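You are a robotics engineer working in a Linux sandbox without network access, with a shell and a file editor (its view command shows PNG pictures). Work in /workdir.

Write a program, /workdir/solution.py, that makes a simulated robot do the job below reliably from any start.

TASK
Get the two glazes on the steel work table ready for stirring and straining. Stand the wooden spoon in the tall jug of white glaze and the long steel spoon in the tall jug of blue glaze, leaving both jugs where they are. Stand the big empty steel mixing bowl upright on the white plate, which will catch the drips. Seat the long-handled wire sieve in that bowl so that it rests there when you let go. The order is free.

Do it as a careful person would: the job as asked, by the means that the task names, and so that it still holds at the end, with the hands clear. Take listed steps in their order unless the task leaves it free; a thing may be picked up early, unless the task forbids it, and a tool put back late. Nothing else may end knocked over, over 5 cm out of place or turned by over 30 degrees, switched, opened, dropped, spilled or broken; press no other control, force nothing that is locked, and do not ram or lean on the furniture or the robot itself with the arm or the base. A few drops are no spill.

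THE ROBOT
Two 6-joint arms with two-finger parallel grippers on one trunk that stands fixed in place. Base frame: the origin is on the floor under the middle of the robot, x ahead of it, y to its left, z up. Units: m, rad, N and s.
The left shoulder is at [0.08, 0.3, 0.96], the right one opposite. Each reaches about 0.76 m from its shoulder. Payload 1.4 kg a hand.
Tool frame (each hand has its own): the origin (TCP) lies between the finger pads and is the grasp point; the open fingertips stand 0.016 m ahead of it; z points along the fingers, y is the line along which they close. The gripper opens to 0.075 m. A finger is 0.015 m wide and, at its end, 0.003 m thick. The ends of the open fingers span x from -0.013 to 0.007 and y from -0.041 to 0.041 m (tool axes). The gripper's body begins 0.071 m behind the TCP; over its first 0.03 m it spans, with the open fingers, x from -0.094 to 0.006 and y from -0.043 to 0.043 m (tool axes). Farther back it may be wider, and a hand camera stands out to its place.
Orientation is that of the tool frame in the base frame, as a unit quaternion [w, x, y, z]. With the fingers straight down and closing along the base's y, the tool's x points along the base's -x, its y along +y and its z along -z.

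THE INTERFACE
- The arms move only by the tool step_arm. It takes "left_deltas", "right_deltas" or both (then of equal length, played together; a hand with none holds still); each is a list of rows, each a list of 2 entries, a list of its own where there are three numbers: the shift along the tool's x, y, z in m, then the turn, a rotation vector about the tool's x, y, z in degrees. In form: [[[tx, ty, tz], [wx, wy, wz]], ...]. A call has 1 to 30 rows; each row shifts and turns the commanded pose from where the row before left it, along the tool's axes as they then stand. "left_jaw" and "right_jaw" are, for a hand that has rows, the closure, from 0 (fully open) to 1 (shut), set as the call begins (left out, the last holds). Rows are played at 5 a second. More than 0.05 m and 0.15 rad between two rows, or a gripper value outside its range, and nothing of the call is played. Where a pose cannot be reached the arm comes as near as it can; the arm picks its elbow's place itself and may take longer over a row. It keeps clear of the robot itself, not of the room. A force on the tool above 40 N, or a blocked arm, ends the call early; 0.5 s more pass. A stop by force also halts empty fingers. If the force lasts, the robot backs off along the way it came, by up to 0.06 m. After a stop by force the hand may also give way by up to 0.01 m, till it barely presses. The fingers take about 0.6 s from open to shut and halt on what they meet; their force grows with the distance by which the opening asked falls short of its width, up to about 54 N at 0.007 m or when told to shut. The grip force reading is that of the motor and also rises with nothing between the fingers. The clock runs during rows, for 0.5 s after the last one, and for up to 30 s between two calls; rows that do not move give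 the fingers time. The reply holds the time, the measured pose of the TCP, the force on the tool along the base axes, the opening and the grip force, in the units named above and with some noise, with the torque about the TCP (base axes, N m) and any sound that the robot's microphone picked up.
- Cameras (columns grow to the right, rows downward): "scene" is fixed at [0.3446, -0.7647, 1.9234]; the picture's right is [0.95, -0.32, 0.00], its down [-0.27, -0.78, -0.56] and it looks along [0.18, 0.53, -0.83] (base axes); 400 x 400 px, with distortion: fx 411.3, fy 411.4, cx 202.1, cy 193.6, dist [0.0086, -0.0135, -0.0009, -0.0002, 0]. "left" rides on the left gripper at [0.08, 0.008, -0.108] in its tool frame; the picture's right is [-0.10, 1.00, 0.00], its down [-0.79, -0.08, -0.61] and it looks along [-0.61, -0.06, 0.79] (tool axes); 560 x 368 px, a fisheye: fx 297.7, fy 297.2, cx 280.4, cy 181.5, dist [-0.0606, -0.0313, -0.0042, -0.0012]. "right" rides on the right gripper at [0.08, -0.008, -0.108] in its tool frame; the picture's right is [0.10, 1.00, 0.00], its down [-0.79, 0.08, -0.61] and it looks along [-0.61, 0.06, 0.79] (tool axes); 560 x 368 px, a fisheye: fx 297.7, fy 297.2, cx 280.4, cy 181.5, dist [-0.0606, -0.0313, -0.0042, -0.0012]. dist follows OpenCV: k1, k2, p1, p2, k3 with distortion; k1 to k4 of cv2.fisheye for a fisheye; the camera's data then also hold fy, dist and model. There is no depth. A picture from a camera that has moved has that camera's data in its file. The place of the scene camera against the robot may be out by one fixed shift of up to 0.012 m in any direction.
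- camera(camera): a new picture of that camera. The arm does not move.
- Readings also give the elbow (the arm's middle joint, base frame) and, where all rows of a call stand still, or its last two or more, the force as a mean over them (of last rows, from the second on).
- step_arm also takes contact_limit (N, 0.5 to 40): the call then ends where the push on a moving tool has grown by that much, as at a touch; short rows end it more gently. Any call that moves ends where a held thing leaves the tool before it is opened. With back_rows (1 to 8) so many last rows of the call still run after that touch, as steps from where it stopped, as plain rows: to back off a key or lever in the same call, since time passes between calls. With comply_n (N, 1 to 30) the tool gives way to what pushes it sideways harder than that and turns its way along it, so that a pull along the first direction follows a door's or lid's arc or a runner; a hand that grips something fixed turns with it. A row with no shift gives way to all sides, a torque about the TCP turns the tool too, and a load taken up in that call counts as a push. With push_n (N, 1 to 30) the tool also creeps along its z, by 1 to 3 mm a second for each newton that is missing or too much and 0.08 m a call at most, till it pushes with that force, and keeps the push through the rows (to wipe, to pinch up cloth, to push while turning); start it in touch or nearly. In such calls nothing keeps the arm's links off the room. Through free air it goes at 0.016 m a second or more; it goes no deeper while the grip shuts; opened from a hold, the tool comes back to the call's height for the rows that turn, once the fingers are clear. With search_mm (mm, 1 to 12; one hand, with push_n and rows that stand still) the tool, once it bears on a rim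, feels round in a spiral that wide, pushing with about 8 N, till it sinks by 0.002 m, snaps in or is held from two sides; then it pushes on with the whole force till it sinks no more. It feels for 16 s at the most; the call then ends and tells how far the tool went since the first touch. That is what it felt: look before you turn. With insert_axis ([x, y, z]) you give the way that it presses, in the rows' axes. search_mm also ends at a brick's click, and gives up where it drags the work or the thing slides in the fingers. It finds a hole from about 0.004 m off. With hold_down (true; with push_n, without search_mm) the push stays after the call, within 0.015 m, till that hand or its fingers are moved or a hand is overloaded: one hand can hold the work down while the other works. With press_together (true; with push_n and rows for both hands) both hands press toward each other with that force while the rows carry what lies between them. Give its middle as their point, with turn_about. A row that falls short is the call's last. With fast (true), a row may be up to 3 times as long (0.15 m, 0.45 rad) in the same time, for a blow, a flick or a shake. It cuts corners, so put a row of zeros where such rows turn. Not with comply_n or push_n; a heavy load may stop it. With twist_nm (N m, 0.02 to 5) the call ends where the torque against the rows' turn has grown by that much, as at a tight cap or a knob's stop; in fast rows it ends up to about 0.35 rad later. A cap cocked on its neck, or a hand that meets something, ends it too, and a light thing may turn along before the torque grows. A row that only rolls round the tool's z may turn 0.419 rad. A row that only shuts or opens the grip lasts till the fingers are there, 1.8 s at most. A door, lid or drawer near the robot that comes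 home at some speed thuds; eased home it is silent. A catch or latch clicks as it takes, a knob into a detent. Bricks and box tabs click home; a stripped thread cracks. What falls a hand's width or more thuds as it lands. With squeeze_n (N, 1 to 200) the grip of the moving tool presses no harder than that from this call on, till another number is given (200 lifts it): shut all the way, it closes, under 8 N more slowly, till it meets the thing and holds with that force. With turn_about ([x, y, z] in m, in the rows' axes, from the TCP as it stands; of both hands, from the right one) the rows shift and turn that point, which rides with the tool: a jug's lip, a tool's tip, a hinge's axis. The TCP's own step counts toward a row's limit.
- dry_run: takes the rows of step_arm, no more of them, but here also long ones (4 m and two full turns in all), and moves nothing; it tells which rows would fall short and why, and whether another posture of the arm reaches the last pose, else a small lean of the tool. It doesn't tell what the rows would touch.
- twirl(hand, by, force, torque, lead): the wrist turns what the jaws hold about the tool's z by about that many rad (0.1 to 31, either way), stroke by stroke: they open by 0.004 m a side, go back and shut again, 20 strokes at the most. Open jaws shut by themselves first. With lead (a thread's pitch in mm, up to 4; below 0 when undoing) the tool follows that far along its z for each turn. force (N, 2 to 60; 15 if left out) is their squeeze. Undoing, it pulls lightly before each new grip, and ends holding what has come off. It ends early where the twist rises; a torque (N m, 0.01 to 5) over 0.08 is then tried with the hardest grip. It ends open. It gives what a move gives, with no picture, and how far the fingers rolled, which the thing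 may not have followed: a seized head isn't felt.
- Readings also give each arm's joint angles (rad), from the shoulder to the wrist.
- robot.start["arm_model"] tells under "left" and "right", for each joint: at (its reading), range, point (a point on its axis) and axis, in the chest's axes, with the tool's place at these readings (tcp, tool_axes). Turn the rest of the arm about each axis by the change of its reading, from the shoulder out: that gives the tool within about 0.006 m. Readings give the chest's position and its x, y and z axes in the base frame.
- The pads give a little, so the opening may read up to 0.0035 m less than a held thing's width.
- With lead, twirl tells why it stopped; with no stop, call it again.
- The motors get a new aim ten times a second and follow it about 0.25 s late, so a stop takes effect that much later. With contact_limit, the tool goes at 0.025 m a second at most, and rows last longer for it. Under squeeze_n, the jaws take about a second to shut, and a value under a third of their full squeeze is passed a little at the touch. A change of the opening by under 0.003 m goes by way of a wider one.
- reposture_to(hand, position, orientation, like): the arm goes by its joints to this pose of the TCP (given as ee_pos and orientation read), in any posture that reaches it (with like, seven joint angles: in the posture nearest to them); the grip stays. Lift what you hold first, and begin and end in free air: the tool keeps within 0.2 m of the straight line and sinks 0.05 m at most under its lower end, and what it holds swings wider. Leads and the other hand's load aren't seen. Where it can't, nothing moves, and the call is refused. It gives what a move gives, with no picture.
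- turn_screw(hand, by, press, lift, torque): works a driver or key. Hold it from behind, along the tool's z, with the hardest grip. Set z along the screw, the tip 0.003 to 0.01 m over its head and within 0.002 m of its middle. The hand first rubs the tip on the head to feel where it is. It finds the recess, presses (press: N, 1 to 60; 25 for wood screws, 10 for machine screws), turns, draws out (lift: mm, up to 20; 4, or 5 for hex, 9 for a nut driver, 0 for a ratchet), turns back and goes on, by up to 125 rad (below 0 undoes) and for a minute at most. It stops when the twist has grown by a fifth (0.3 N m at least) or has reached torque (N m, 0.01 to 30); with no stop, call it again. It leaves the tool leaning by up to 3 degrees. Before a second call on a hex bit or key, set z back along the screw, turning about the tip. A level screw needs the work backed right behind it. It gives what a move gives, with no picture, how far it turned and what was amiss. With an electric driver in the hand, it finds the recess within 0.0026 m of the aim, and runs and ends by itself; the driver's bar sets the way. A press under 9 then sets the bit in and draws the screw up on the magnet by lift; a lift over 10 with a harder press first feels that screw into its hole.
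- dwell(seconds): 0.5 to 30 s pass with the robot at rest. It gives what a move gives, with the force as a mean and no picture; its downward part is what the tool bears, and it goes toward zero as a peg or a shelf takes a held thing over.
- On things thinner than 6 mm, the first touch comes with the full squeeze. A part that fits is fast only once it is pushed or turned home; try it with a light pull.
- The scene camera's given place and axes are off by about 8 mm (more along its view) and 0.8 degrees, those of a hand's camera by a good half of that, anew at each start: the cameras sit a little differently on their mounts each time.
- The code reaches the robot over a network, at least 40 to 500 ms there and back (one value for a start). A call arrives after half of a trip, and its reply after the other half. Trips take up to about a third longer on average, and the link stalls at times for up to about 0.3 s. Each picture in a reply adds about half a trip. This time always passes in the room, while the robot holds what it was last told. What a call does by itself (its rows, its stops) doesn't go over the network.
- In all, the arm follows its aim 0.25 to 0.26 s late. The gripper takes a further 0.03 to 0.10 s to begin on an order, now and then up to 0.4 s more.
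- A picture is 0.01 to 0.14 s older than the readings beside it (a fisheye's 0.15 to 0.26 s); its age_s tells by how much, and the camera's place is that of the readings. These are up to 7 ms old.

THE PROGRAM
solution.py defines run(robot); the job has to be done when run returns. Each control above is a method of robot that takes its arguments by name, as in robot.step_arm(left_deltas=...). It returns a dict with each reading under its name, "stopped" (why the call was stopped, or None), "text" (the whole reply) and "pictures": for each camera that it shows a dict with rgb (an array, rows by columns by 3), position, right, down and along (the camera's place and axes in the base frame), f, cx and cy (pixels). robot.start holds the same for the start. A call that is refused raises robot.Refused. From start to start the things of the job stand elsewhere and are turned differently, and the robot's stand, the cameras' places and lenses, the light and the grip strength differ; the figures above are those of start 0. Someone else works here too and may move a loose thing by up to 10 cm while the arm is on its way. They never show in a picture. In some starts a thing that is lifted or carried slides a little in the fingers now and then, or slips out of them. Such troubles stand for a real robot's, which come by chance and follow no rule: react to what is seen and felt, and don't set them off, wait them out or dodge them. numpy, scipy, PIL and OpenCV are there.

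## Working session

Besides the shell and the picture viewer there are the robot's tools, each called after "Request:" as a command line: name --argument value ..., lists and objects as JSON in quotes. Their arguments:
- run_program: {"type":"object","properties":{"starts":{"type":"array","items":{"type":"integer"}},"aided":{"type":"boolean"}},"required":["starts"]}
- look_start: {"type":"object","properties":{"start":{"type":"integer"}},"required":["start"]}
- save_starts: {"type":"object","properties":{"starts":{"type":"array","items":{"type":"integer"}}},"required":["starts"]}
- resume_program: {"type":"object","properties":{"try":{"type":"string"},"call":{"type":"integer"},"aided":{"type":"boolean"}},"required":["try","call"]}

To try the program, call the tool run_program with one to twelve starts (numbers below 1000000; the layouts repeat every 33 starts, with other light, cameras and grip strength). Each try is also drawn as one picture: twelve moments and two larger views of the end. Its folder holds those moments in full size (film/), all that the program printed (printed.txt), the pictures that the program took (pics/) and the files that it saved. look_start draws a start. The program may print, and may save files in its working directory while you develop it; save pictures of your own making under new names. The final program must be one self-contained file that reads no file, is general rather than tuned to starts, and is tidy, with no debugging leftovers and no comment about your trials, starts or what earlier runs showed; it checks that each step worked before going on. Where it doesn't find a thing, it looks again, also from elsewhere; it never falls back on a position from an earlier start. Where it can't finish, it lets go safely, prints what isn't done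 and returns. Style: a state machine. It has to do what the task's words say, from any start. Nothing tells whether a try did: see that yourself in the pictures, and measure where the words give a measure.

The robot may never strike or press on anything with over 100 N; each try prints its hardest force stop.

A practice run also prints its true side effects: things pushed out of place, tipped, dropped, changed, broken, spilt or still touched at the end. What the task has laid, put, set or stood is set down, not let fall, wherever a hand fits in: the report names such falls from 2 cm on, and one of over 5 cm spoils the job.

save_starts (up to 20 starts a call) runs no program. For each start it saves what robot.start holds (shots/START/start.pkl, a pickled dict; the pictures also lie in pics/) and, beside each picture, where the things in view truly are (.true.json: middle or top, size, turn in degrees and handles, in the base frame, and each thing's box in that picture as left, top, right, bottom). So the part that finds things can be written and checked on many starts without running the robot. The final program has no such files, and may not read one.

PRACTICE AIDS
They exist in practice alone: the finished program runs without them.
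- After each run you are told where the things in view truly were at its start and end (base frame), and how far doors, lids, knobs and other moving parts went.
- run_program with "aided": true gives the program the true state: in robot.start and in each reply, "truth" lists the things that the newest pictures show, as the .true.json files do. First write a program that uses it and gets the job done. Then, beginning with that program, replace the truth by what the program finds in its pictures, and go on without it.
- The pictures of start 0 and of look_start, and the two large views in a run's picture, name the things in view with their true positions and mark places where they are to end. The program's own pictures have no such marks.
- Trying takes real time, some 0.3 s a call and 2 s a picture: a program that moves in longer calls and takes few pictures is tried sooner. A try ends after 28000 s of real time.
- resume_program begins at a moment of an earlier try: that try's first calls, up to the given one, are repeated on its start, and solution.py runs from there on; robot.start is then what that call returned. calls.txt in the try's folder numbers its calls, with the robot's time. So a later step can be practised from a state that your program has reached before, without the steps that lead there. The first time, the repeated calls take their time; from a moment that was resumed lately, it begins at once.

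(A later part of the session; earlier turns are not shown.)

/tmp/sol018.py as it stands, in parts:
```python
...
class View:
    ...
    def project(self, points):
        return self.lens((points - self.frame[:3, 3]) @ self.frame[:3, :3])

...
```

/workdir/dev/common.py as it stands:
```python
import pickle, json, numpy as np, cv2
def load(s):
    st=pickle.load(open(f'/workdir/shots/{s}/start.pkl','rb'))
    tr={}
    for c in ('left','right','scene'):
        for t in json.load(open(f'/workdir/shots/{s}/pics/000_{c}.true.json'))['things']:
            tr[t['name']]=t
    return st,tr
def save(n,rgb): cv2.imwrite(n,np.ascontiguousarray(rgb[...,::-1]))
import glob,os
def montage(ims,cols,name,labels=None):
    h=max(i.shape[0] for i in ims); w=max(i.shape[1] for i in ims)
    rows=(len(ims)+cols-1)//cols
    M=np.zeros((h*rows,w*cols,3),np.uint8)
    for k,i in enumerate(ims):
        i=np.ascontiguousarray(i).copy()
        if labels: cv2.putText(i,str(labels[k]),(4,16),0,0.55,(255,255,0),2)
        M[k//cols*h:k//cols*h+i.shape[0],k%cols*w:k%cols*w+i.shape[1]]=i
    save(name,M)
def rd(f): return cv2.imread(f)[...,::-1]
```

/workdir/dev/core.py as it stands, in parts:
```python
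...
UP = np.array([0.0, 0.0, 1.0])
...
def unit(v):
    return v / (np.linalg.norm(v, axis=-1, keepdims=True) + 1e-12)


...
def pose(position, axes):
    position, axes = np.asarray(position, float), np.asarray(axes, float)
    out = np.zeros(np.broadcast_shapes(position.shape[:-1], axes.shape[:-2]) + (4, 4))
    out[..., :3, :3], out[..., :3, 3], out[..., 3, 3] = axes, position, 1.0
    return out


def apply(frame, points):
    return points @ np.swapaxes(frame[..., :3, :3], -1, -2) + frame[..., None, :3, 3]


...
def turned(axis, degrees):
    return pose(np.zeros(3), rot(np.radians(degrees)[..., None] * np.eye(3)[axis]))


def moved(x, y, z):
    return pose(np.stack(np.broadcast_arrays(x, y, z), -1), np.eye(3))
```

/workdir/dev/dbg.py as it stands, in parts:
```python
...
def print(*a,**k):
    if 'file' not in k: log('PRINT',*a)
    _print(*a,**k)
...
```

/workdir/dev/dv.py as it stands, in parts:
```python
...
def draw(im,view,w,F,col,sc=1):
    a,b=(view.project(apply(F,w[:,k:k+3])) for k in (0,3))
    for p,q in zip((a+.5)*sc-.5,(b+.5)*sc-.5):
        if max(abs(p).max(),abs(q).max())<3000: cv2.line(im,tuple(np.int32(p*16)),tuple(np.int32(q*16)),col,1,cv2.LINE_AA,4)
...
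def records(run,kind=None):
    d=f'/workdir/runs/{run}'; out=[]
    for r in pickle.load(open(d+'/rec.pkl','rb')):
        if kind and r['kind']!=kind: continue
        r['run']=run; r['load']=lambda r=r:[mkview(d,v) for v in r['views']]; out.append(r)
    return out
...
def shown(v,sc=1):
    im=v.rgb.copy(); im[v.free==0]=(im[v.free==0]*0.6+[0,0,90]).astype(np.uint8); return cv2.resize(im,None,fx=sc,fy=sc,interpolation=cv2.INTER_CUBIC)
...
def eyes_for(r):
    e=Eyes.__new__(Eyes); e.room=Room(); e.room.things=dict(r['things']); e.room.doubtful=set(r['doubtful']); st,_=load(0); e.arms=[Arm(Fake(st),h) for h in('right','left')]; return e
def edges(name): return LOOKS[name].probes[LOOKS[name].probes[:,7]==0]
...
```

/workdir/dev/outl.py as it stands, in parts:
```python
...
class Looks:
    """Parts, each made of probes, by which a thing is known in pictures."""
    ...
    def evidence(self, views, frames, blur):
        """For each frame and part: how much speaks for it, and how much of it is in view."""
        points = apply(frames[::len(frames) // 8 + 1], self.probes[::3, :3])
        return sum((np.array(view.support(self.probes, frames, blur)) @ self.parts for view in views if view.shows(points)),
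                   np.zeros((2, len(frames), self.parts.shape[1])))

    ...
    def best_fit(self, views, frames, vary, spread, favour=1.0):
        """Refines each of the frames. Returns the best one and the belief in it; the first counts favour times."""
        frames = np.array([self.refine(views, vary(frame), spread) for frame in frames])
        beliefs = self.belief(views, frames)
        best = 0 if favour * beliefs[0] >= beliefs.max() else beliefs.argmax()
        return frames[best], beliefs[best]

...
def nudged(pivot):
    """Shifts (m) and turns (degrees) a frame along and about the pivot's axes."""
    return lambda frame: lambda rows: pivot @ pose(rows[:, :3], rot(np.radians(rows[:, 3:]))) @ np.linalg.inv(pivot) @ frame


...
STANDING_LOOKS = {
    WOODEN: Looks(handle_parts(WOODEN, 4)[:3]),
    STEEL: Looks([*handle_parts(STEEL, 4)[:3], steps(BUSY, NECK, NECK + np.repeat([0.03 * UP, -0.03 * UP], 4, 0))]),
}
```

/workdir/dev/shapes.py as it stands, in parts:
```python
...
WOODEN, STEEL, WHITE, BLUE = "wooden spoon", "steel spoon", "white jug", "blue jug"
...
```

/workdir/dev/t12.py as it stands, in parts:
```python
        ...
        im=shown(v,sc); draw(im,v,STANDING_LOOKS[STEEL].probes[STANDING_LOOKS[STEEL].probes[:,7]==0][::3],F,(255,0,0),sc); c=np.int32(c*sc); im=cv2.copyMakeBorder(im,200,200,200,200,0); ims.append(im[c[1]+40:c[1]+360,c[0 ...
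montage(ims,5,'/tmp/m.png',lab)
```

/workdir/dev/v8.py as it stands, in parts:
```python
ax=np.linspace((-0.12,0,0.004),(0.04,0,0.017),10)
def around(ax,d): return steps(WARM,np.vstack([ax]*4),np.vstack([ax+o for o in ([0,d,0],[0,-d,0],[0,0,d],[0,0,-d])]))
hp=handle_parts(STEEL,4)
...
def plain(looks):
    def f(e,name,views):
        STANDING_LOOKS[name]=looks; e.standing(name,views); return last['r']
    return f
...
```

```bash
cd /workdir/dev; cat > t13.py <<'E'
from dv import *
import sys
ims=[];lab=[]
vary=lambda frame: nudged(frame @ moved(-0.07, 0, 0.008))(frame)
for run in sys.argv[1:]:
    r=[r for r in records(run,'standing') if r['args'][0]==STEEL][0]
    e=eyes_for(r); vs=r['load'](); jug=r['things'][BLUE]; looks=STANDING_LOOKS[STEEL]
    t=r['truth'][STEEL]; c=np.array(t['centre']); x=unit(c-t['handles'][0]); y=unit(np.cross(UP,x)); F0=pose(c,np.column_stack([x,y,np.cross(x,y)]))
    F,b=looks.best_fit(vs,F0@turned(0,np.arange(0,360,45.0))@moved(0,0,-0.011),vary,(0.004,0.005,0.005,25,3,3))
    print(run,b,t['centre'],t['handles'],t['tilt'])
    for v in vs:
        c=v.project(apply(jug,0.17*UP[None]))[0]
        a,s=looks.evidence([v],F[None],1.5)[:,0]; 
        if s.sum()<1: continue
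        print('  ',v.camera,(a/(s+1e-3)).round(2),s.round())
        sc=2 if v.fisheye else 3
        im=shown(v,sc); draw(im,v,looks.probes[looks.probes[:,7]==0],F,(255,0,0),sc); draw(im,v,edges(BLUE)[:48:2],jug,(0,255,0),sc); c=np.int32(c*sc).clip(0,[1100,730] if v.fisheye else 1190); im=cv2.copyMakeBorder(im,200,200,200,200,0); ims.append(im[c[1]+40:c[1]+360,c[0]+40:c[0]+360]); lab.append(run[9:]+v.camera)
montage(ims,4,'/tmp/m.png',lab)
E
OMP_NUM_THREADS=1 python t13.py 032_start321; grep calibrated ../runs/032_*/log.txt | cut -c12-
```

```text
032_start321 0.22729886084640394 [0.526, -0.036, 1.034] [[0.516, -0.042, 1.069]] 109
   right [ 0.5  -0.21  0.29  0.23] [8. 8. 8. 8.]
   right [0.76 0.06 0.66 0.39] [8. 8. 8. 8.]
   right [ 0.37 -0.1   0.51  0.75] [8. 8. 8. 8.]
   right [ 0.51 -0.1   0.76  0.33] [8. 8. 8. 8.]
   right [ 0.    0.    0.   -0.14] [0. 0. 0. 4.]
   scene [0.22 0.13 0.24 0.  ] [7. 7. 6. 0.]
   right [ 0.62 -0.1   0.46  0.28] [8. 8. 8. 8.]
   left [0.44 0.36 0.88 0.13] [8. 8. 8. 8.]
_start312/log.txt:  calibrated right [ 0.4 -0.1  0.4 -0.6]
_start312/log.txt:  calibrated left [-0.8  1.6  1.3 -4. ]
_start313/log.txt:  calibrated right [ 2.2 -2.4 -2.8 -3.8]
_start313/log.txt:  calibrated left [ 0.6 -1.2 -3.  -2.2]
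_start319/log.txt:  calibrated right [ 0.6  4.4  0.4 -1.8]
_start319/log.txt:  calibrated left [-1.1 -1.7  1.6  2. ]
_start321/log.txt:  calibrated right [ 1.1 -2.9  1.   0.3]
_start321/log.txt:  calibrated left [-0.  -2.  -0.2 -3.4]
_start324/log.txt:  calibrated right [ 0.8 -1.7  0.4 -1.2]
_start324/log.txt:  calibrated left [-0.4 -2.9  1.5 -2.7]
_start326/log.txt:  calibrated right [ 1.4 -3.7 -0.8  2.4]
_start326/log.txt:  calibrated left [-0.2 -1.3  0.9  2.8]
```

View /tmp/m.png

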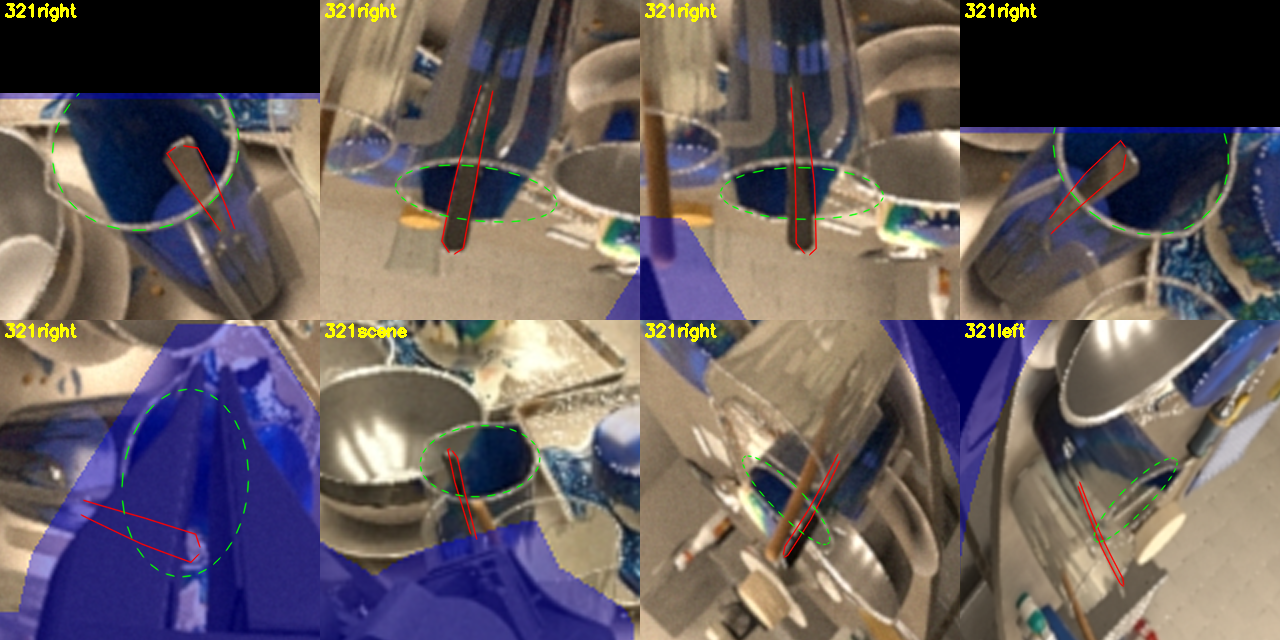

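```bash
cd /workdir/dev; cat >> v8.py <<'E'
wm=around(ax,0.02)
V={'a':plain(Looks([hp[0],hp[2],nk,wm])),'b':plain(Looks([hp[0],np.vstack(hp[1:3]),nk,wm])),'c':plain(Looks([hp[0],np.vstack(hp[1:3]),nk])),'d':plain(Looks([hp[0],np.vstack(hp[1:3]),nk,around(ax[3:],0.02)]))}
E
(OMP_NUM_THREADS=1 timeout 560 python b_stand.py '032_*' s v8.py > /tmp/a.txt &  OMP_NUM_THREADS=1 timeout 560 python b_stand.py '030_start3[01][0789]' s v8.py > /tmp/b.txt; wait); cat /tmp/a.txt /tmp/b.txt
```

```text
a [0.23 0.25 0.25 0.26 0.28 0.28 0.29 0.29 0.3  0.31 0.31 0.32 0.32 0.32 0.33 0.33 0.34 0.35 0.35 0.36 0.36 0.37 0.38 0.46 0.48] [0.24 0.22 0.21 0.17 0.17 0.16 0.15 0.15]
b [0.22 0.25 0.26 0.27 0.28 0.28 0.28 0.28 0.28 0.29 0.29 0.3  0.3  0.33 0.33 0.34 0.34 0.35 0.36 0.36 0.36 0.37 0.38 0.45 0.48] [0.23 0.19 0.19 0.17 0.15 0.15 0.14 0.14]
c [0.28 0.31 0.31 0.32 0.35 0.37 0.37 0.38 0.38 0.39 0.4  0.42 0.42 0.42 0.43 0.44 0.44 0.45 0.46 0.46 0.47 0.49 0.49 0.51 0.52] [0.37 0.29 0.22 0.22 0.22 0.22 0.22 0.21]
d [0.23 0.27 0.27 0.28 0.28 0.28 0.29 0.29 0.29 0.29 0.29 0.31 0.33 0.33 0.34 0.34 0.35 0.35 0.36 0.37 0.37 0.38 0.38 0.47 0.5 ] [0.27 0.23 0.23 0.21 0.2  0.18 0.17 0.16]
a [0.21 0.21 0.26 0.26 0.26 0.26 0.27 0.27 0.27 0.28 0.28 0.28 0.28 0.29 0.29 0.32 0.36 0.36 0.37 0.41 0.41 0.42 0.45] [0.25 0.25 0.22 0.21 0.18 0.16 0.15 0.15]
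b [0.19 0.22 0.22 0.24 0.25 0.25 0.26 0.26 0.26 0.26 0.27 0.27 0.27 0.27 0.27 0.29 0.35 0.36 0.36 0.39 0.4  0.41 0.44] [0.23 0.2  0.19 0.19 0.19 0.16 0.15 0.14]
c [0.27 0.28 0.29 0.29 0.33 0.34 0.35 0.36 0.37 0.39 0.4  0.41 0.42 0.42 0.44 0.44 0.45 0.47 0.47 0.48 0.48 0.5  0.53] [0.3  0.28 0.24 0.24 0.24 0.22 0.18 0.18]
d [0.19 0.19 0.2  0.22 0.25 0.26 0.26 0.27 0.28 0.28 0.29 0.29 0.29 0.3  0.3  0.31 0.35 0.38 0.39 0.4  0.42 0.43 0.46] [0.26 0.2  0.2  0.19 0.18 0.15 0.14 0.14]
```

```bash
cd /workdir/dev && ls && cat mkd.sh && wc -l core.py shapes.py vis.py outl.py eyes.py arm.py plan.py job.py && cat outl.py
```

```text
a.py
a1.py
a2.py
aid.py
arm.py
arm0.py
b.py
b_re.py
b_seat.py
b_stand.py
b_tg.py
ba.py
ba2.py
bak13
bak14
bak17
bak18
bak19
bak20
c.py
cam.py
common.py
core.py
d.py
dbg.py
drop.py
dv.py
e.py
e1.py
e2.py
e3.py
e4.py
e5.py
ed.py
eyes.py
f.py
f2.py
free0.pkl
free4.pkl
g.pkl
g.py
g2.py
g3.py
g4.py
h.py
h1.py
h2.py
h3.py
h4.py
h5.py
h6.py
i.py
j.py
job.py
k.py
kin.py
l.py
l2.sh
l3.sh
lg.sh
lib.py
lib0.py
m.png
m0.png
m1.png
m2.png
m3.png
mk.sh
mkd.sh
mm.py
mont.py
only_sieve.py
outl.py
p1.py
p10.py
p11.py
p12.py
p13.py
p2.py
p3.py
p4.py
p5.py
p6.py
p7.py
p8.py
p9.py
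plan.py
probe_dry.py
pv.py
r1.py
r2.py
s1.py
shapes.py
t.py
t1.py
t10.py
t11.py
t12.py
t13.py
t2.py
t3.py
t3b.py
t4.py
t5.py
t6.py
t7.py
t8.py
t9.py
v1.py
v2.py
v3.py
v4.py
v5.py
v6.py
v7.py
v8.py
vis.py
vis0.py
#!/bin/bash
cd /workdir/dev; ./mk.sh core.py shapes.py vis.py outl.py eyes.py arm.py plan.py job.py "$@"
  155 core.py
  148 shapes.py
  160 vis.py
  165 outl.py
  185 eyes.py
  149 arm.py
  253 plan.py
  323 job.py
 1538 total


def wires(segments, radius=0.0, gap=0.012):
    """Probes (end, end, radius, cue) for edges along these segments, or on both sides of a wire of this radius."""
    pieces = np.vstack([chain(np.linspace(a, b, int(np.linalg.norm(b - a) / gap) + 2)) for a, b in segments])
    return np.column_stack([pieces.reshape(-1, 6), np.tile([radius, EDGE], (len(pieces), 1))])


def steps(cue, more, less):
    """Probes for pairs of points, of which the first shows more of the cue."""
    return np.column_stack([more, less, np.tile([0.0, cue], (len(more), 1))])


def oval(centre, length, width, height):
    return ring(1.0, 0.0, 20)[[*range(9), *range(11, 20)]] * [length, width, 0] + [centre, 0, height]


def mirrored(points):
    return np.vstack([chain(points), chain(points) * [1, -1, 1]])


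def spoon_looks(cue, edges, end, centre, length, width):
    axis = np.linspace((end + 0.006, 0, 0.005), (centre - length - 0.02, 0, 0.012), 14)
    head = oval(centre, 0.62 * length, 0.62 * width, 0.012)[:, 0]
    round_head = oval(centre, length + 0.018, width + 0.018, 0.005)[:, 0]
    return [edges, wires(oval(centre, length, width, 0.012), 0.0, 0.02), steps(cue, head, round_head),
            steps(cue, axis, axis + [0, 0.025, 0]), steps(cue, axis, axis - [0, 0.025, 0]),
            steps(cue, axis[[0, 0, 1, 1]], axis[[0, 1, 0, 1]] - [0.035, 0, 0])]


def sieve_looks():
    handle = mirrored([(0.085, 0.019, 0), (0.116, 0.0095, 0), (0.221, 0.012, 0), (0.229, 0.0085, 0), (0.232, 0, 0)])
    ear = mirrored([(-0.086, 0.014, 0), (-0.103, 0.012, 0), (-0.11, 0, 0)])
    parts = [*np.split(wires(ring(0.085, 0.0), 0.002), 2), np.vstack([wires(handle, 0.0018), wires(ear, 0.0015, 0.02)])]
    for part in parts:
        part[:, [2, 5]] = 0.079 - 0.1 * part[:, [0, 3]]
    return parts


def jug_looks(radius, height, surface, level):
    return [*np.split(wires(ring(radius, height), 0.001), 2), *np.split(wires(ring(surface, level, 32), 0.0, 0.02), 2)]


class Looks:
    """Parts, each made of probes, by which a thing is known in pictures."""

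    def __init__(self, parts):
        self.probes = np.vstack(parts)
        self.parts = np.repeat(np.eye(len(parts)), [len(part) for part in parts], 0)

    def evidence(self, views, frames, blur):
        """For each frame and part: how much speaks for it, and how much of it is in view."""
        points = apply(frames[::len(frames) // 8 + 1], self.probes[::3, :3])
        return sum((np.array(view.support(self.probes, frames, blur)) @ self.parts for view in views if view.shows(points)),
                   np.zeros((2, len(frames), self.parts.shape[1])))

    def match(self, views, frames, blur):
        agree, seen = self.evidence(views, frames, blur).sum(-1)
        return agree / (seen + 0.3 * len(self.probes))

    def belief(self, views, frames):
        """High only where all the parts show: about 0.5 and more for the thing itself."""
        agree, seen = self.evidence(views, frames, 1.5)
        return np.exp(np.log(np.maximum(agree / (seen + 0.6 * self.parts.sum(0)), 0) + 0.03).mean(-1))

    def plausibility(self, views, frame):
        """Like the belief, but parts that are out of view don't count against the frame."""
        agree, seen = self.evidence(views, frame[None], 1.5)[:, 0]
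        weight = seen / (seen + 0.3 * self.parts.sum(0))
        return np.exp(weight @ np.log(np.maximum(agree / (seen + 1e-3), 0) + 0.03) / max(weight.sum(), 2.0))

    def refine(self, views, place, spread, blurs=(4.0, 1.5, 1.5)):
        """The best of the frames place(row), for rows of about this spread round zero."""
        row, spread = np.zeros(len(spread)), np.array(spread, float)
        views = [view for view in views if view.shows(apply(place(row[None]), self.probes[:, :3])) > 0.05]
        for step, blur in enumerate(blurs if views else ()):
            row = maximise(lambda rows: self.match(views, place(rows), blur) - 0.01 * ((rows / spread) ** 2).sum(1),
                           row, spread / 2.5 ** step, 3, 12 * len(spread) + 18)
        return place(row[None])[0]

    def best_fit(self, views, frames, vary, spread, favour=1.0):
        """Refines each of the frames. Returns the best one and the belief in it; the first counts favour times."""
        frames = np.array([self.refine(views, vary(frame), spread) for frame in frames])
        beliefs = self.belief(views, frames)
        best = 0 if favour * beliefs[0] >= beliefs.max() else beliefs.argmax()
        return frames[best], beliefs[best]

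    def best_few(self, views, frames, count=3):
        """The frames that match best, no two of them much alike."""
        scores, points, few = self.match(views, frames, 2.5), apply(frames, self.probes[::5, :3]), []
        for _ in range(count):
            few.append(scores.argmax())
            scores[np.linalg.norm(points - points[few[-1]], axis=-1).max(1) < 0.02] = -np.inf
        return frames[few]

    def likely_places(self, views, yaws, count, allowed):
        """Frames on the table where the upper probes agree best with the views."""
        top = self.probes[self.probes[:, 2] > self.probes[:, 2].max() - 0.04]
        field = np.sum([view.from_above(round(top[:, 2].mean(), 2)) for view in views], 0)
        seen = field[..., 4:]
        field = np.dstack([field[..., :2] / np.sqrt(2 * seen + 2), field[..., 2:4] / (seen + 1e-3)])
        cells, cue, scores = CELLS[::2, ::2], np.int32(top[:, 7]), []
        for yaw in yaws:
            a, b = (apply(turned(2, yaw), ends) / 0.004 + 60 for ends in (top[:, :3], top[:, 3:6]))
            across = 2 * bearing(b - a)
            side = np.cross(unit(b - a), UP) * top[:, 6:7] / 0.004
            kernel = np.zeros((121, 121, 4), np.float32)
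            for place, channel, weight in [((a + b) / 2 + sign * side, channel, 0.5 * (cue == EDGE) * wave(across))
                                           for sign in (1, -1) for channel, wave in enumerate((np.cos, np.sin))] + [
                                               (a, cue, 1.0 * (cue != EDGE)), (b, cue, -1.0 * (cue != EDGE))]:
                np.add.at(kernel, (np.int32(place[:, 1] + 0.5), np.int32(place[:, 0] + 0.5), channel), weight)
            scores.append(sum(cv2.filter2D(field[..., i], -1, kernel[..., i]) for i in {0, 1, *cue}))
        scores, places = np.where(allowed(cells) & (seen[..., 0] > 0.5), scores, -np.inf), []
        for _ in range(count):
            turn, row, column = np.unravel_index(scores.argmax(), scores.shape)
            places.append(pose(cells[row, column], np.eye(3)) @ turned(2, yaws[turn]))
            alike = np.cos(np.radians(np.subtract(yaws, yaws[turn]))) > 0.9
            scores[alike, max(row - 10, 0):row + 11, max(column - 10, 0):column + 11] = -np.inf
        return places


def on_table(frame):
    return lambda rows: moved(rows[:, 0], rows[:, 1], 0) @ frame @ turned(2, rows[:, 2])


def nudged(pivot):
    """Shifts (m) and turns (degrees) a frame along and about the pivot's axes."""
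    return lambda frame: lambda rows: pivot @ pose(rows[:, :3], rot(np.radians(rows[:, 3:]))) @ np.linalg.inv(pivot) @ frame


STEEL_HANDLE = [(-0.133, 0.002, 0.002), (-0.127, 0.008, 0.002), (-0.08, 0.008, 0.008), (0.05, 0.004, 0.018)]
LOOKS = {
    BOWL: Looks([*np.split(wires(ring(0.1243, 0.122, 72), 0.0025), 4), wires(ring(0.057, 0.005, 16), 0.0, 0.03)]),
    PLATE: Looks([*np.split(wires(ring(0.1275, 0.025, 72)), 4), steps(BUSY, ring(0.1275, 0.025, 16)[:, 0], ring(0.05, 0.005, 16)[:, 0])]),
    BLUE: Looks(jug_looks(0.0644, 0.2, 0.056, 0.063) + np.split(steps(WARM, ring(0.12, 0.0, 12)[:, 0], ring(0.035, 0.063, 12)[:, 0]), 2)),
    WHITE: Looks(jug_looks(0.067, 0.204, 0.0615, 0.04)),
    SIEVE: Looks(sieve_looks()),
    WOODEN: Looks(spoon_looks(WARM, wires(chain([(-0.148, 0, 0.006), (0.064, 0, 0.008)]), 0.0055, 0.008), -0.149, 0.107, 0.044, 0.024)),
    STEEL: Looks(spoon_looks(BUSY, wires(mirrored(STEEL_HANDLE)), -0.134, 0.094, 0.04, 0.028)),
}
RIM_LOOKS = Looks(np.array_split(np.vstack(sieve_looks()[:2]), 4))
JUG_HANDLE = Looks([wires(chain([(-0.095, 0, 0.06), (-0.095, 0, 0.165)]), 0.006),
                    wires(chain([(-0.07, 0, 0.187), (-0.093, 0, 0.187)]), 0.002, 0.005),
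                    wires(mirrored([(0.08, 0, 0.201), (0.056, 0.034, 0.201)]), 0.001, 0.005)])
BOTTLE_LOOKS = Looks([*np.split(wires(ring(0.014, 0.116, 16)), 2), wires(chain([(0, 0, 0.01), (0, 0, 0.08)]), 0.021),
                      wires(chain([(0, 0, 0.1), (0, 0, 0.116)]), 0.014, 0.005)])


def overhangs(name, frame):
    """Whether this is the sieve, rolled to the table's edge with its handle hanging down."""
    return name == SIEVE and frame[2, 2] < 0.8


def handle_parts(name, count):
    """The edges of a spoon's handle in so many lengths, from its end."""
    probes = LOOKS[name].probes[LOOKS[name].parts[:, 0] > 0]
    return np.array_split(probes[np.argsort(probes[:, 0])], count)


HELD_LOOKS = {**LOOKS, STEEL: Looks([*handle_parts(STEEL, 2), wires(oval(0.094, 0.04, 0.028, 0.012))])}
NECK = np.array([(0.068, -0.008, 0.008), (0.068, 0.008, 0.008), (0.062, 0, 0.01), (0.072, 0, 0.006)] * 2)
STANDING_LOOKS = {
    WOODEN: Looks(handle_parts(WOODEN, 4)[:3]),
    STEEL: Looks([*handle_parts(STEEL, 4)[:3], steps(BUSY, NECK, NECK + np.repeat([0.03 * UP, -0.03 * UP], 4, 0))]),
}
```

```bash
cd /workdir/dev && cat core.py shapes.py
```

```text
import collections
import copy
import dataclasses
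import enum
import itertools

import cv2
import numpy as np
from scipy.spatial.transform import Rotation

UP = np.array([0.0, 0.0, 1.0])
TABLE = 0.90
OPEN = 0.075
HOVER = 0.12
SKIM = 0.025


def rot(vector):
    return Rotation.from_rotvec(np.reshape(vector, (-1, 3))).as_matrix().reshape(*np.shape(vector), 3)


def rotvec(matrix):
    return Rotation.from_matrix(matrix).as_rotvec()


def unit(v):
    return v / (np.linalg.norm(v, axis=-1, keepdims=True) + 1e-12)


def dot(a, b):
    return np.sum(a * b, axis=-1)


def heading(angle):
    angle = np.asarray(angle, float)
    return np.stack([np.cos(angle), np.sin(angle), np.zeros_like(angle)], -1)


def bearing(v):
    return np.arctan2(v[..., 1], v[..., 0])


def pose(position, axes):
    position, axes = np.asarray(position, float), np.asarray(axes, float)
    out = np.zeros(np.broadcast_shapes(position.shape[:-1], axes.shape[:-2]) + (4, 4))
    out[..., :3, :3], out[..., :3, 3], out[..., 3, 3] = axes, position, 1.0
    return out


def apply(frame, points):
    return points @ np.swapaxes(frame[..., :3, :3], -1, -2) + frame[..., None, :3, 3]


def shifted(frame, by):
    out = np.array(frame)
    out[..., :3, 3] += by
    return out


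def blend(a, b, t):
    turn = rotvec(a[:3, :3].T @ b[:3, :3])
    return pose(a[:3, 3] + np.outer(t, b[:3, 3] - a[:3, 3]), a[:3, :3] @ rot(np.outer(t, turn)))


def camera_pose(picture):
    axes = np.column_stack([picture["right"], picture["down"], picture["along"]])
    return pose(picture["position"], rot(rotvec(axes)))


class Kinematics:
    """A posture is (azimuth, lean, bend, wrist, swing, roll), shoulder to hand."""

    def __init__(self, start, hand):
        model, used = start["arm_model"][hand], [0, 1, 3, 4, 5, 6]
        points = np.array(model["point"])[used] + start["chest position"]
        axes = np.array(model["axis"])[used]
        self.home = pose(np.add(model["tcp"], start["chest position"]),
                         rot(rotvec(np.transpose(model["tool_axes"]))))
        along = np.linalg.lstsq(np.column_stack([axes[4], -axes[5]]), points[5] - points[4], rcond=None)[0]
        centre = points[4] + along[0] * axes[4]
        self.base = np.array([points[0, 0], points[0, 1], points[1, 2]])
        self.links = np.linalg.norm(np.diff([self.base, *points[1:4], centre], axis=0), axis=1)
        self.reach = self.home[:3, :3].T @ (self.home[:3, 3] - centre)
        side = np.sign(axes[0, 2])
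        signs = np.array([side, 1, 1, 1, -side, side])
        ends = (np.array(model["range"])[used].T - np.array(model["at"])[used]) * signs
        self.low, self.high = np.sort(ends, axis=0) + self.inverse(self.home)[0]

    @staticmethod
    def tool_axes(azimuth, pitch, swing, roll):
        out, pitch, swing, roll = heading(azimuth), *(np.asarray(a)[..., None] for a in (pitch, swing, roll))
        z = np.cos(swing) * (np.sin(pitch) * out - np.cos(pitch) * UP) + np.sin(swing) * np.cross(UP, out)
        x0 = -np.cos(pitch) * out - np.sin(pitch) * UP
        x = np.cos(roll) * x0 + np.sin(roll) * np.cross(z, x0)
        return np.stack([x, np.cross(z, x), z], -1)

    def joints(self, q):
        """Shoulder, elbow, wrist and the point where the hand swings."""
        out = heading(q[..., 0])[..., None, :]
        angles = np.cumsum(q[..., 1:4], -1)[..., None]
        steps = self.links[1:, None] * (np.sin(angles) * out + np.cos(angles) * UP)
        return self.base + np.cumsum(np.concatenate([self.links[0] * out, steps], -2), -2)

    def forward(self, q):
        axes = self.tool_axes(q[..., 0], np.pi - q[..., 1:4].sum(-1), q[..., 4], q[..., 5])
        return pose(self.joints(q)[..., 3, :] + axes @ self.reach, axes)

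    def inverse(self, frame):
        """The posture for a pose, and the reach that is left over (m)."""
        offset, upper, fore, short = self.links
        centre = frame[..., :3, 3] - frame[..., :3, :3] @ self.reach - self.base
        azimuth = bearing(centre)
        out, x, z = heading(azimuth), frame[..., :3, 0], frame[..., :3, 2]
        pitch = np.arctan2(dot(z, out), -z[..., 2])
        swing = np.arcsin(np.clip(dot(z, np.cross(UP, out)), -1, 1))
        ahead = dot(centre, out) - offset - short * np.sin(pitch)
        above = centre[..., 2] + short * np.cos(pitch)
        span = np.hypot(ahead, above)
        bend = np.arccos(np.clip((span ** 2 - upper ** 2 - fore ** 2) / (2 * upper * fore), -1, 1))
        lean = np.arctan2(ahead, above) - np.arctan2(fore * np.sin(bend), upper + fore * np.cos(bend))
        x0 = -np.cos(pitch)[..., None] * out - np.sin(pitch)[..., None] * UP
        roll = np.arctan2(dot(np.cross(x0, x), z), dot(x0, x))
        q = np.stack([azimuth, lean, bend, np.pi - pitch - lean - bend, swing, roll], -1)
        return q, upper + fore - span

    def aim(self, azimuth, radius, height, pitch, swing, roll):
        """The pose with the TCP at this place round the base; angles in degrees."""
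        azimuth, *angles = np.radians([azimuth, pitch, swing, roll])
        aside = (self.tool_axes(0.0, *angles) @ self.reach)[1]
        place = self.base * [1, 1, 0] + radius * heading(azimuth) + height * UP
        return pose(place, self.tool_axes(azimuth - np.arcsin(aside / radius), *angles))


def maximise(score, start, spread, rounds=8, count=120):
    """Cross-entropy search; score takes many parameter rows at once."""
    random = np.random.default_rng(0)
    mean, cover = np.array(start, float), np.diag(np.square(spread))
    for _ in range(rounds):
        rows = np.vstack([mean, random.multivariate_normal(mean, cover, count)])
        best = rows[np.argsort(-score(rows))[:count // 6]]
        cover = 0.75 * (best - mean).T @ (best - mean) / len(best) + 0.15 * cover
        mean = best.mean(0)
    return mean


def grid(*values):
    return [a.ravel() for a in np.meshgrid(*values, indexing="ij")]


def turned(axis, degrees):
    return pose(np.zeros(3), rot(np.radians(degrees)[..., None] * np.eye(3)[axis]))


def moved(x, y, z):
    return pose(np.stack(np.broadcast_arrays(x, y, z), -1), np.eye(3))


def box_corners(xs, ys, zs):
    return np.array(list(itertools.product(xs, ys, zs)), float)


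def chain(points):
    points = np.asarray(points, float)
    return np.stack([points[:-1], points[1:]], 1)


def ring(radius, height, count=48):
    return chain(radius * heading(np.linspace(0, 2 * np.pi, count + 1)) + height * UP)


def balls_along(a, b, radius, gap=0.02):
    count = int(np.linalg.norm(np.subtract(b, a)) / gap) + 2
    return np.linspace(np.append(a, radius), np.append(b, radius), count)


def signed_corner(a, b):
    return np.hypot(np.maximum(a, 0), np.maximum(b, 0)) + np.minimum(np.maximum(a, b), 0)


class Shape:
    """A round wall (radius, height pairs) and rods (end, end, radius), standing at the origin."""

    def __init__(self, wall=(), rods=()):
        self.wall, self.rods = np.reshape(wall, (-1, 2)), rods
        rings = [np.insert(ring(r, z, int(r / 0.006) + 1)[:, 0], 3, 0.0, 1) for r, z in wall]
        self.balls = np.vstack(rings + [balls_along(*rod) for rod in rods])
        self.radius = (np.linalg.norm(self.balls[:, :2], axis=1) + self.balls[:, 3]).max()
        self.top = (self.balls[:, 2] + self.balls[:, 3]).max()

    def distance(self, points, hollow):
        out = np.ones(len(points))
        if len(self.wall):
            beside = np.hypot(points[:, 0], points[:, 1]) - np.interp(points[:, 2], *self.wall.T[::-1])
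            out = signed_corner(abs(beside) if hollow else beside, points[:, 2] - self.wall[-1, 1])
        for a, b, radius in self.rods:
            way, offset = np.subtract(b, a), points - a
            along = np.clip(offset @ way / (way @ way), 0, 1)
            out = np.minimum(out, np.linalg.norm(offset - along[:, None] * way, axis=1) - radius)
        return out


def spoon_shape(length, width):
    end = length / 2
    head = [((end - 0.06, y, 0.01), (end - 0.025, y, 0.01), 0.01) for y in (0.01 - width / 2, width / 2 - 0.01)]
    return Shape(rods=[((0.006 - end, 0, 0.008), (end - 0.006, 0, 0.008), 0.006)] + head)


def jug_shape(radius):
    handle = [((-0.096, 0, 0.05), (-0.096, 0, 0.178), 0.01), ((-0.096, 0, 0.178), (-0.07, 0, 0.183), 0.008)]
    return Shape([(radius - 0.01, 0.0), (radius, 0.203)], handle + [((0.066, 0, 0.18), (0.076, 0, 0.198), 0.005)])


BOWL, PLATE, SIEVE = "mixing bowl", "plate", "sieve"
WOODEN, STEEL, WHITE, BLUE = "wooden spoon", "steel spoon", "white jug", "blue jug"
TARGET = {BOWL: PLATE, WOODEN: WHITE, STEEL: BLUE, SIEVE: BOWL}
LENGTH = {WOODEN: 0.299, STEEL: 0.268}
SHAPES = {
    BOWL: Shape([(0.058, 0.0), (0.097, 0.04), (0.117, 0.085), (0.127, 0.125)]),
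    PLATE: Shape([(0.07, 0.0), (0.128, 0.026)]),
    SIEVE: Shape([(0.035, 0.0), (0.072, 0.035), (0.087, 0.085)],
                 [((0.085, y, 0.072), (0.232, y, 0.056), 0.003) for y in (-0.011, 0.011)]
                 + [((-0.108, -0.012, 0.091), (-0.108, 0.012, 0.091), 0.004)]),
    WOODEN: spoon_shape(LENGTH[WOODEN], 0.048),
    STEEL: spoon_shape(LENGTH[STEEL], 0.057),
    WHITE: jug_shape(0.068),
    BLUE: jug_shape(0.065),
}
SIEVE_RIM = moved(0, 0, 0.079) @ turned(1, 5.7)
SEAT = moved(0.045, 0, 0.017) @ turned(1, -23.0)
BOTTLE = Shape([(0.021, 0.0), (0.021, 0.085), (0.014, 0.1), (0.014, 0.116)])


def hand_balls(opening):
    """Balls (x, y, z, radius) that make up the hand, in the tool frame."""
    finger = []
    for z in (0.014, 0.0, -0.015, -0.03, -0.045, -0.06):
        radius = 0.002 + 0.13 * (0.014 - z)
        y, back = opening / 2 + radius, -0.013 - 0.93 * (0.016 - z)
        finger.append(balls_along((0.007 - radius, y, z), (back + radius, y, z), radius, 0.025))
    finger = np.vstack(finger)
    corners = box_corners((-0.089, 0.001), (-0.038, 0.038), (-0.076,))[[0, 1, 3, 2, 0]]
    body = [balls_along(a, b, 0.005, 0.025)[1:] for a, b in chain(corners)]
    rear = np.insert(box_corners((-0.069, -0.019), (-0.02, 0.02), (-0.096,)), 3, 0.025, 1)
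    wrist = balls_along((-0.044, 0, -0.13), (-0.044, 0, -0.19), 0.036, 0.04)
    camera = [*balls_along((0.02, 0, -0.12), (0.06, 0, -0.12), 0.008, 0.025), (0.088, 0, -0.12, 0.023)]
    return np.vstack([finger, finger * [1, -1, 1, 1], *body, rear, wrist, camera])


HAND_BODY = hand_balls(OPEN)[hand_balls(OPEN)[:, 2] < -0.07]


class Room:
    """What is known to stand on the table, and how far points keep clear of it."""

    CLUTTER = 0.15

    def __init__(self):
        self.things, self.doubtful, self.bottles, self.cleared = {}, set(), [], []

    def place(self, name, frame):
        self.things[name] = frame
        self.doubtful.discard(name)
        if frame[2, 2] > 0.99 and not any(n == name and np.linalg.norm(at - frame[:2, 3]) < 0.03 for n, at in self.cleared):
            self.cleared.append((name, frame[:2, 3]))

    def resting(self, name, frame):
        """The frame, raised if this is the bowl and it stands on the plate."""
        on_plate = name == BOWL and PLATE in self.things and np.linalg.norm((frame - self.things[PLATE])[:2, 3]) < 0.1
        return shifted(frame, 0.005 * on_plate * UP)

    def settled(self, name):
        """Whether this thing was last seen where the task wants it."""
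        if name in self.doubtful or name not in self.things or TARGET[name] not in self.things:
            return False
        frame, target = self.things[name], self.things[TARGET[name]]
        point, within = {BOWL: (0.0, 0.025), SIEVE: (0.06 * UP, 0.05)}.get(name, ((0.05, 0, 0), 0.065))
        off = apply(frame, np.zeros((1, 3)) + point)[0] - target[:3, 3]
        upright = frame[2, 0] < -0.7 if name in LENGTH else frame[2, 2] > (0.99 if name == BOWL else 0.8)
        return upright and np.linalg.norm(off[:2]) < within

    def front(self):
        """How near to the robot the table surely reaches."""
        return min((self.things[jug][0, 3] for jug in (WHITE, BLUE) if jug in self.things), default=0.0) - 0.04

    def clearance(self, points, radii, skip=(), hollow=()):
        """Points are (..., n, 3). Things farther than 0.06 m don't count."""
        flat, radii = points.reshape(-1, 3), np.broadcast_to(radii, points.shape[:-1]).ravel()
        out = np.full(len(flat), 0.06)
        solids = [(SHAPES[n], frame, n in hollow) for n, frame in self.things.items() if n not in skip]
        for shape, frame, empty in solids + [(BOTTLE, frame, False) for frame in self.bottles]:
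            balls, near = apply(frame, shape.balls[:, :3]), np.arange(len(flat))
            for axis in (2, 1, 0):
                low, high = balls[:, axis].min(), balls[:, axis].max()
                near = near[abs(flat[near, axis] - (low + high) / 2) < (high - low) / 2 + 0.07 + radii[near]]
            local = (flat[near] - frame[:3, 3]) @ frame[:3, :3]
            out[near] = np.minimum(out[near], shape.distance(local, empty) - radii[near])
        low = flat[:, 2] - radii - TABLE
        near = np.flatnonzero(low < self.CLUTTER + 0.06)
        back = max([self.things[jug][0, 3] + 0.12 for jug in (WHITE, BLUE) if jug in self.things], default=0.0)
        free = np.max([back - flat[near, 0]] + [SHAPES[name].radius + 0.025 - np.linalg.norm(flat[near, :2] - at, axis=1)
                                                for name, at in self.cleared], axis=0)
        out[near] = np.minimum(out[near], signed_corner(free - radii[near] + 0.02, low[near] - self.CLUTTER))
        return out.reshape(points.shape[:-1])
```

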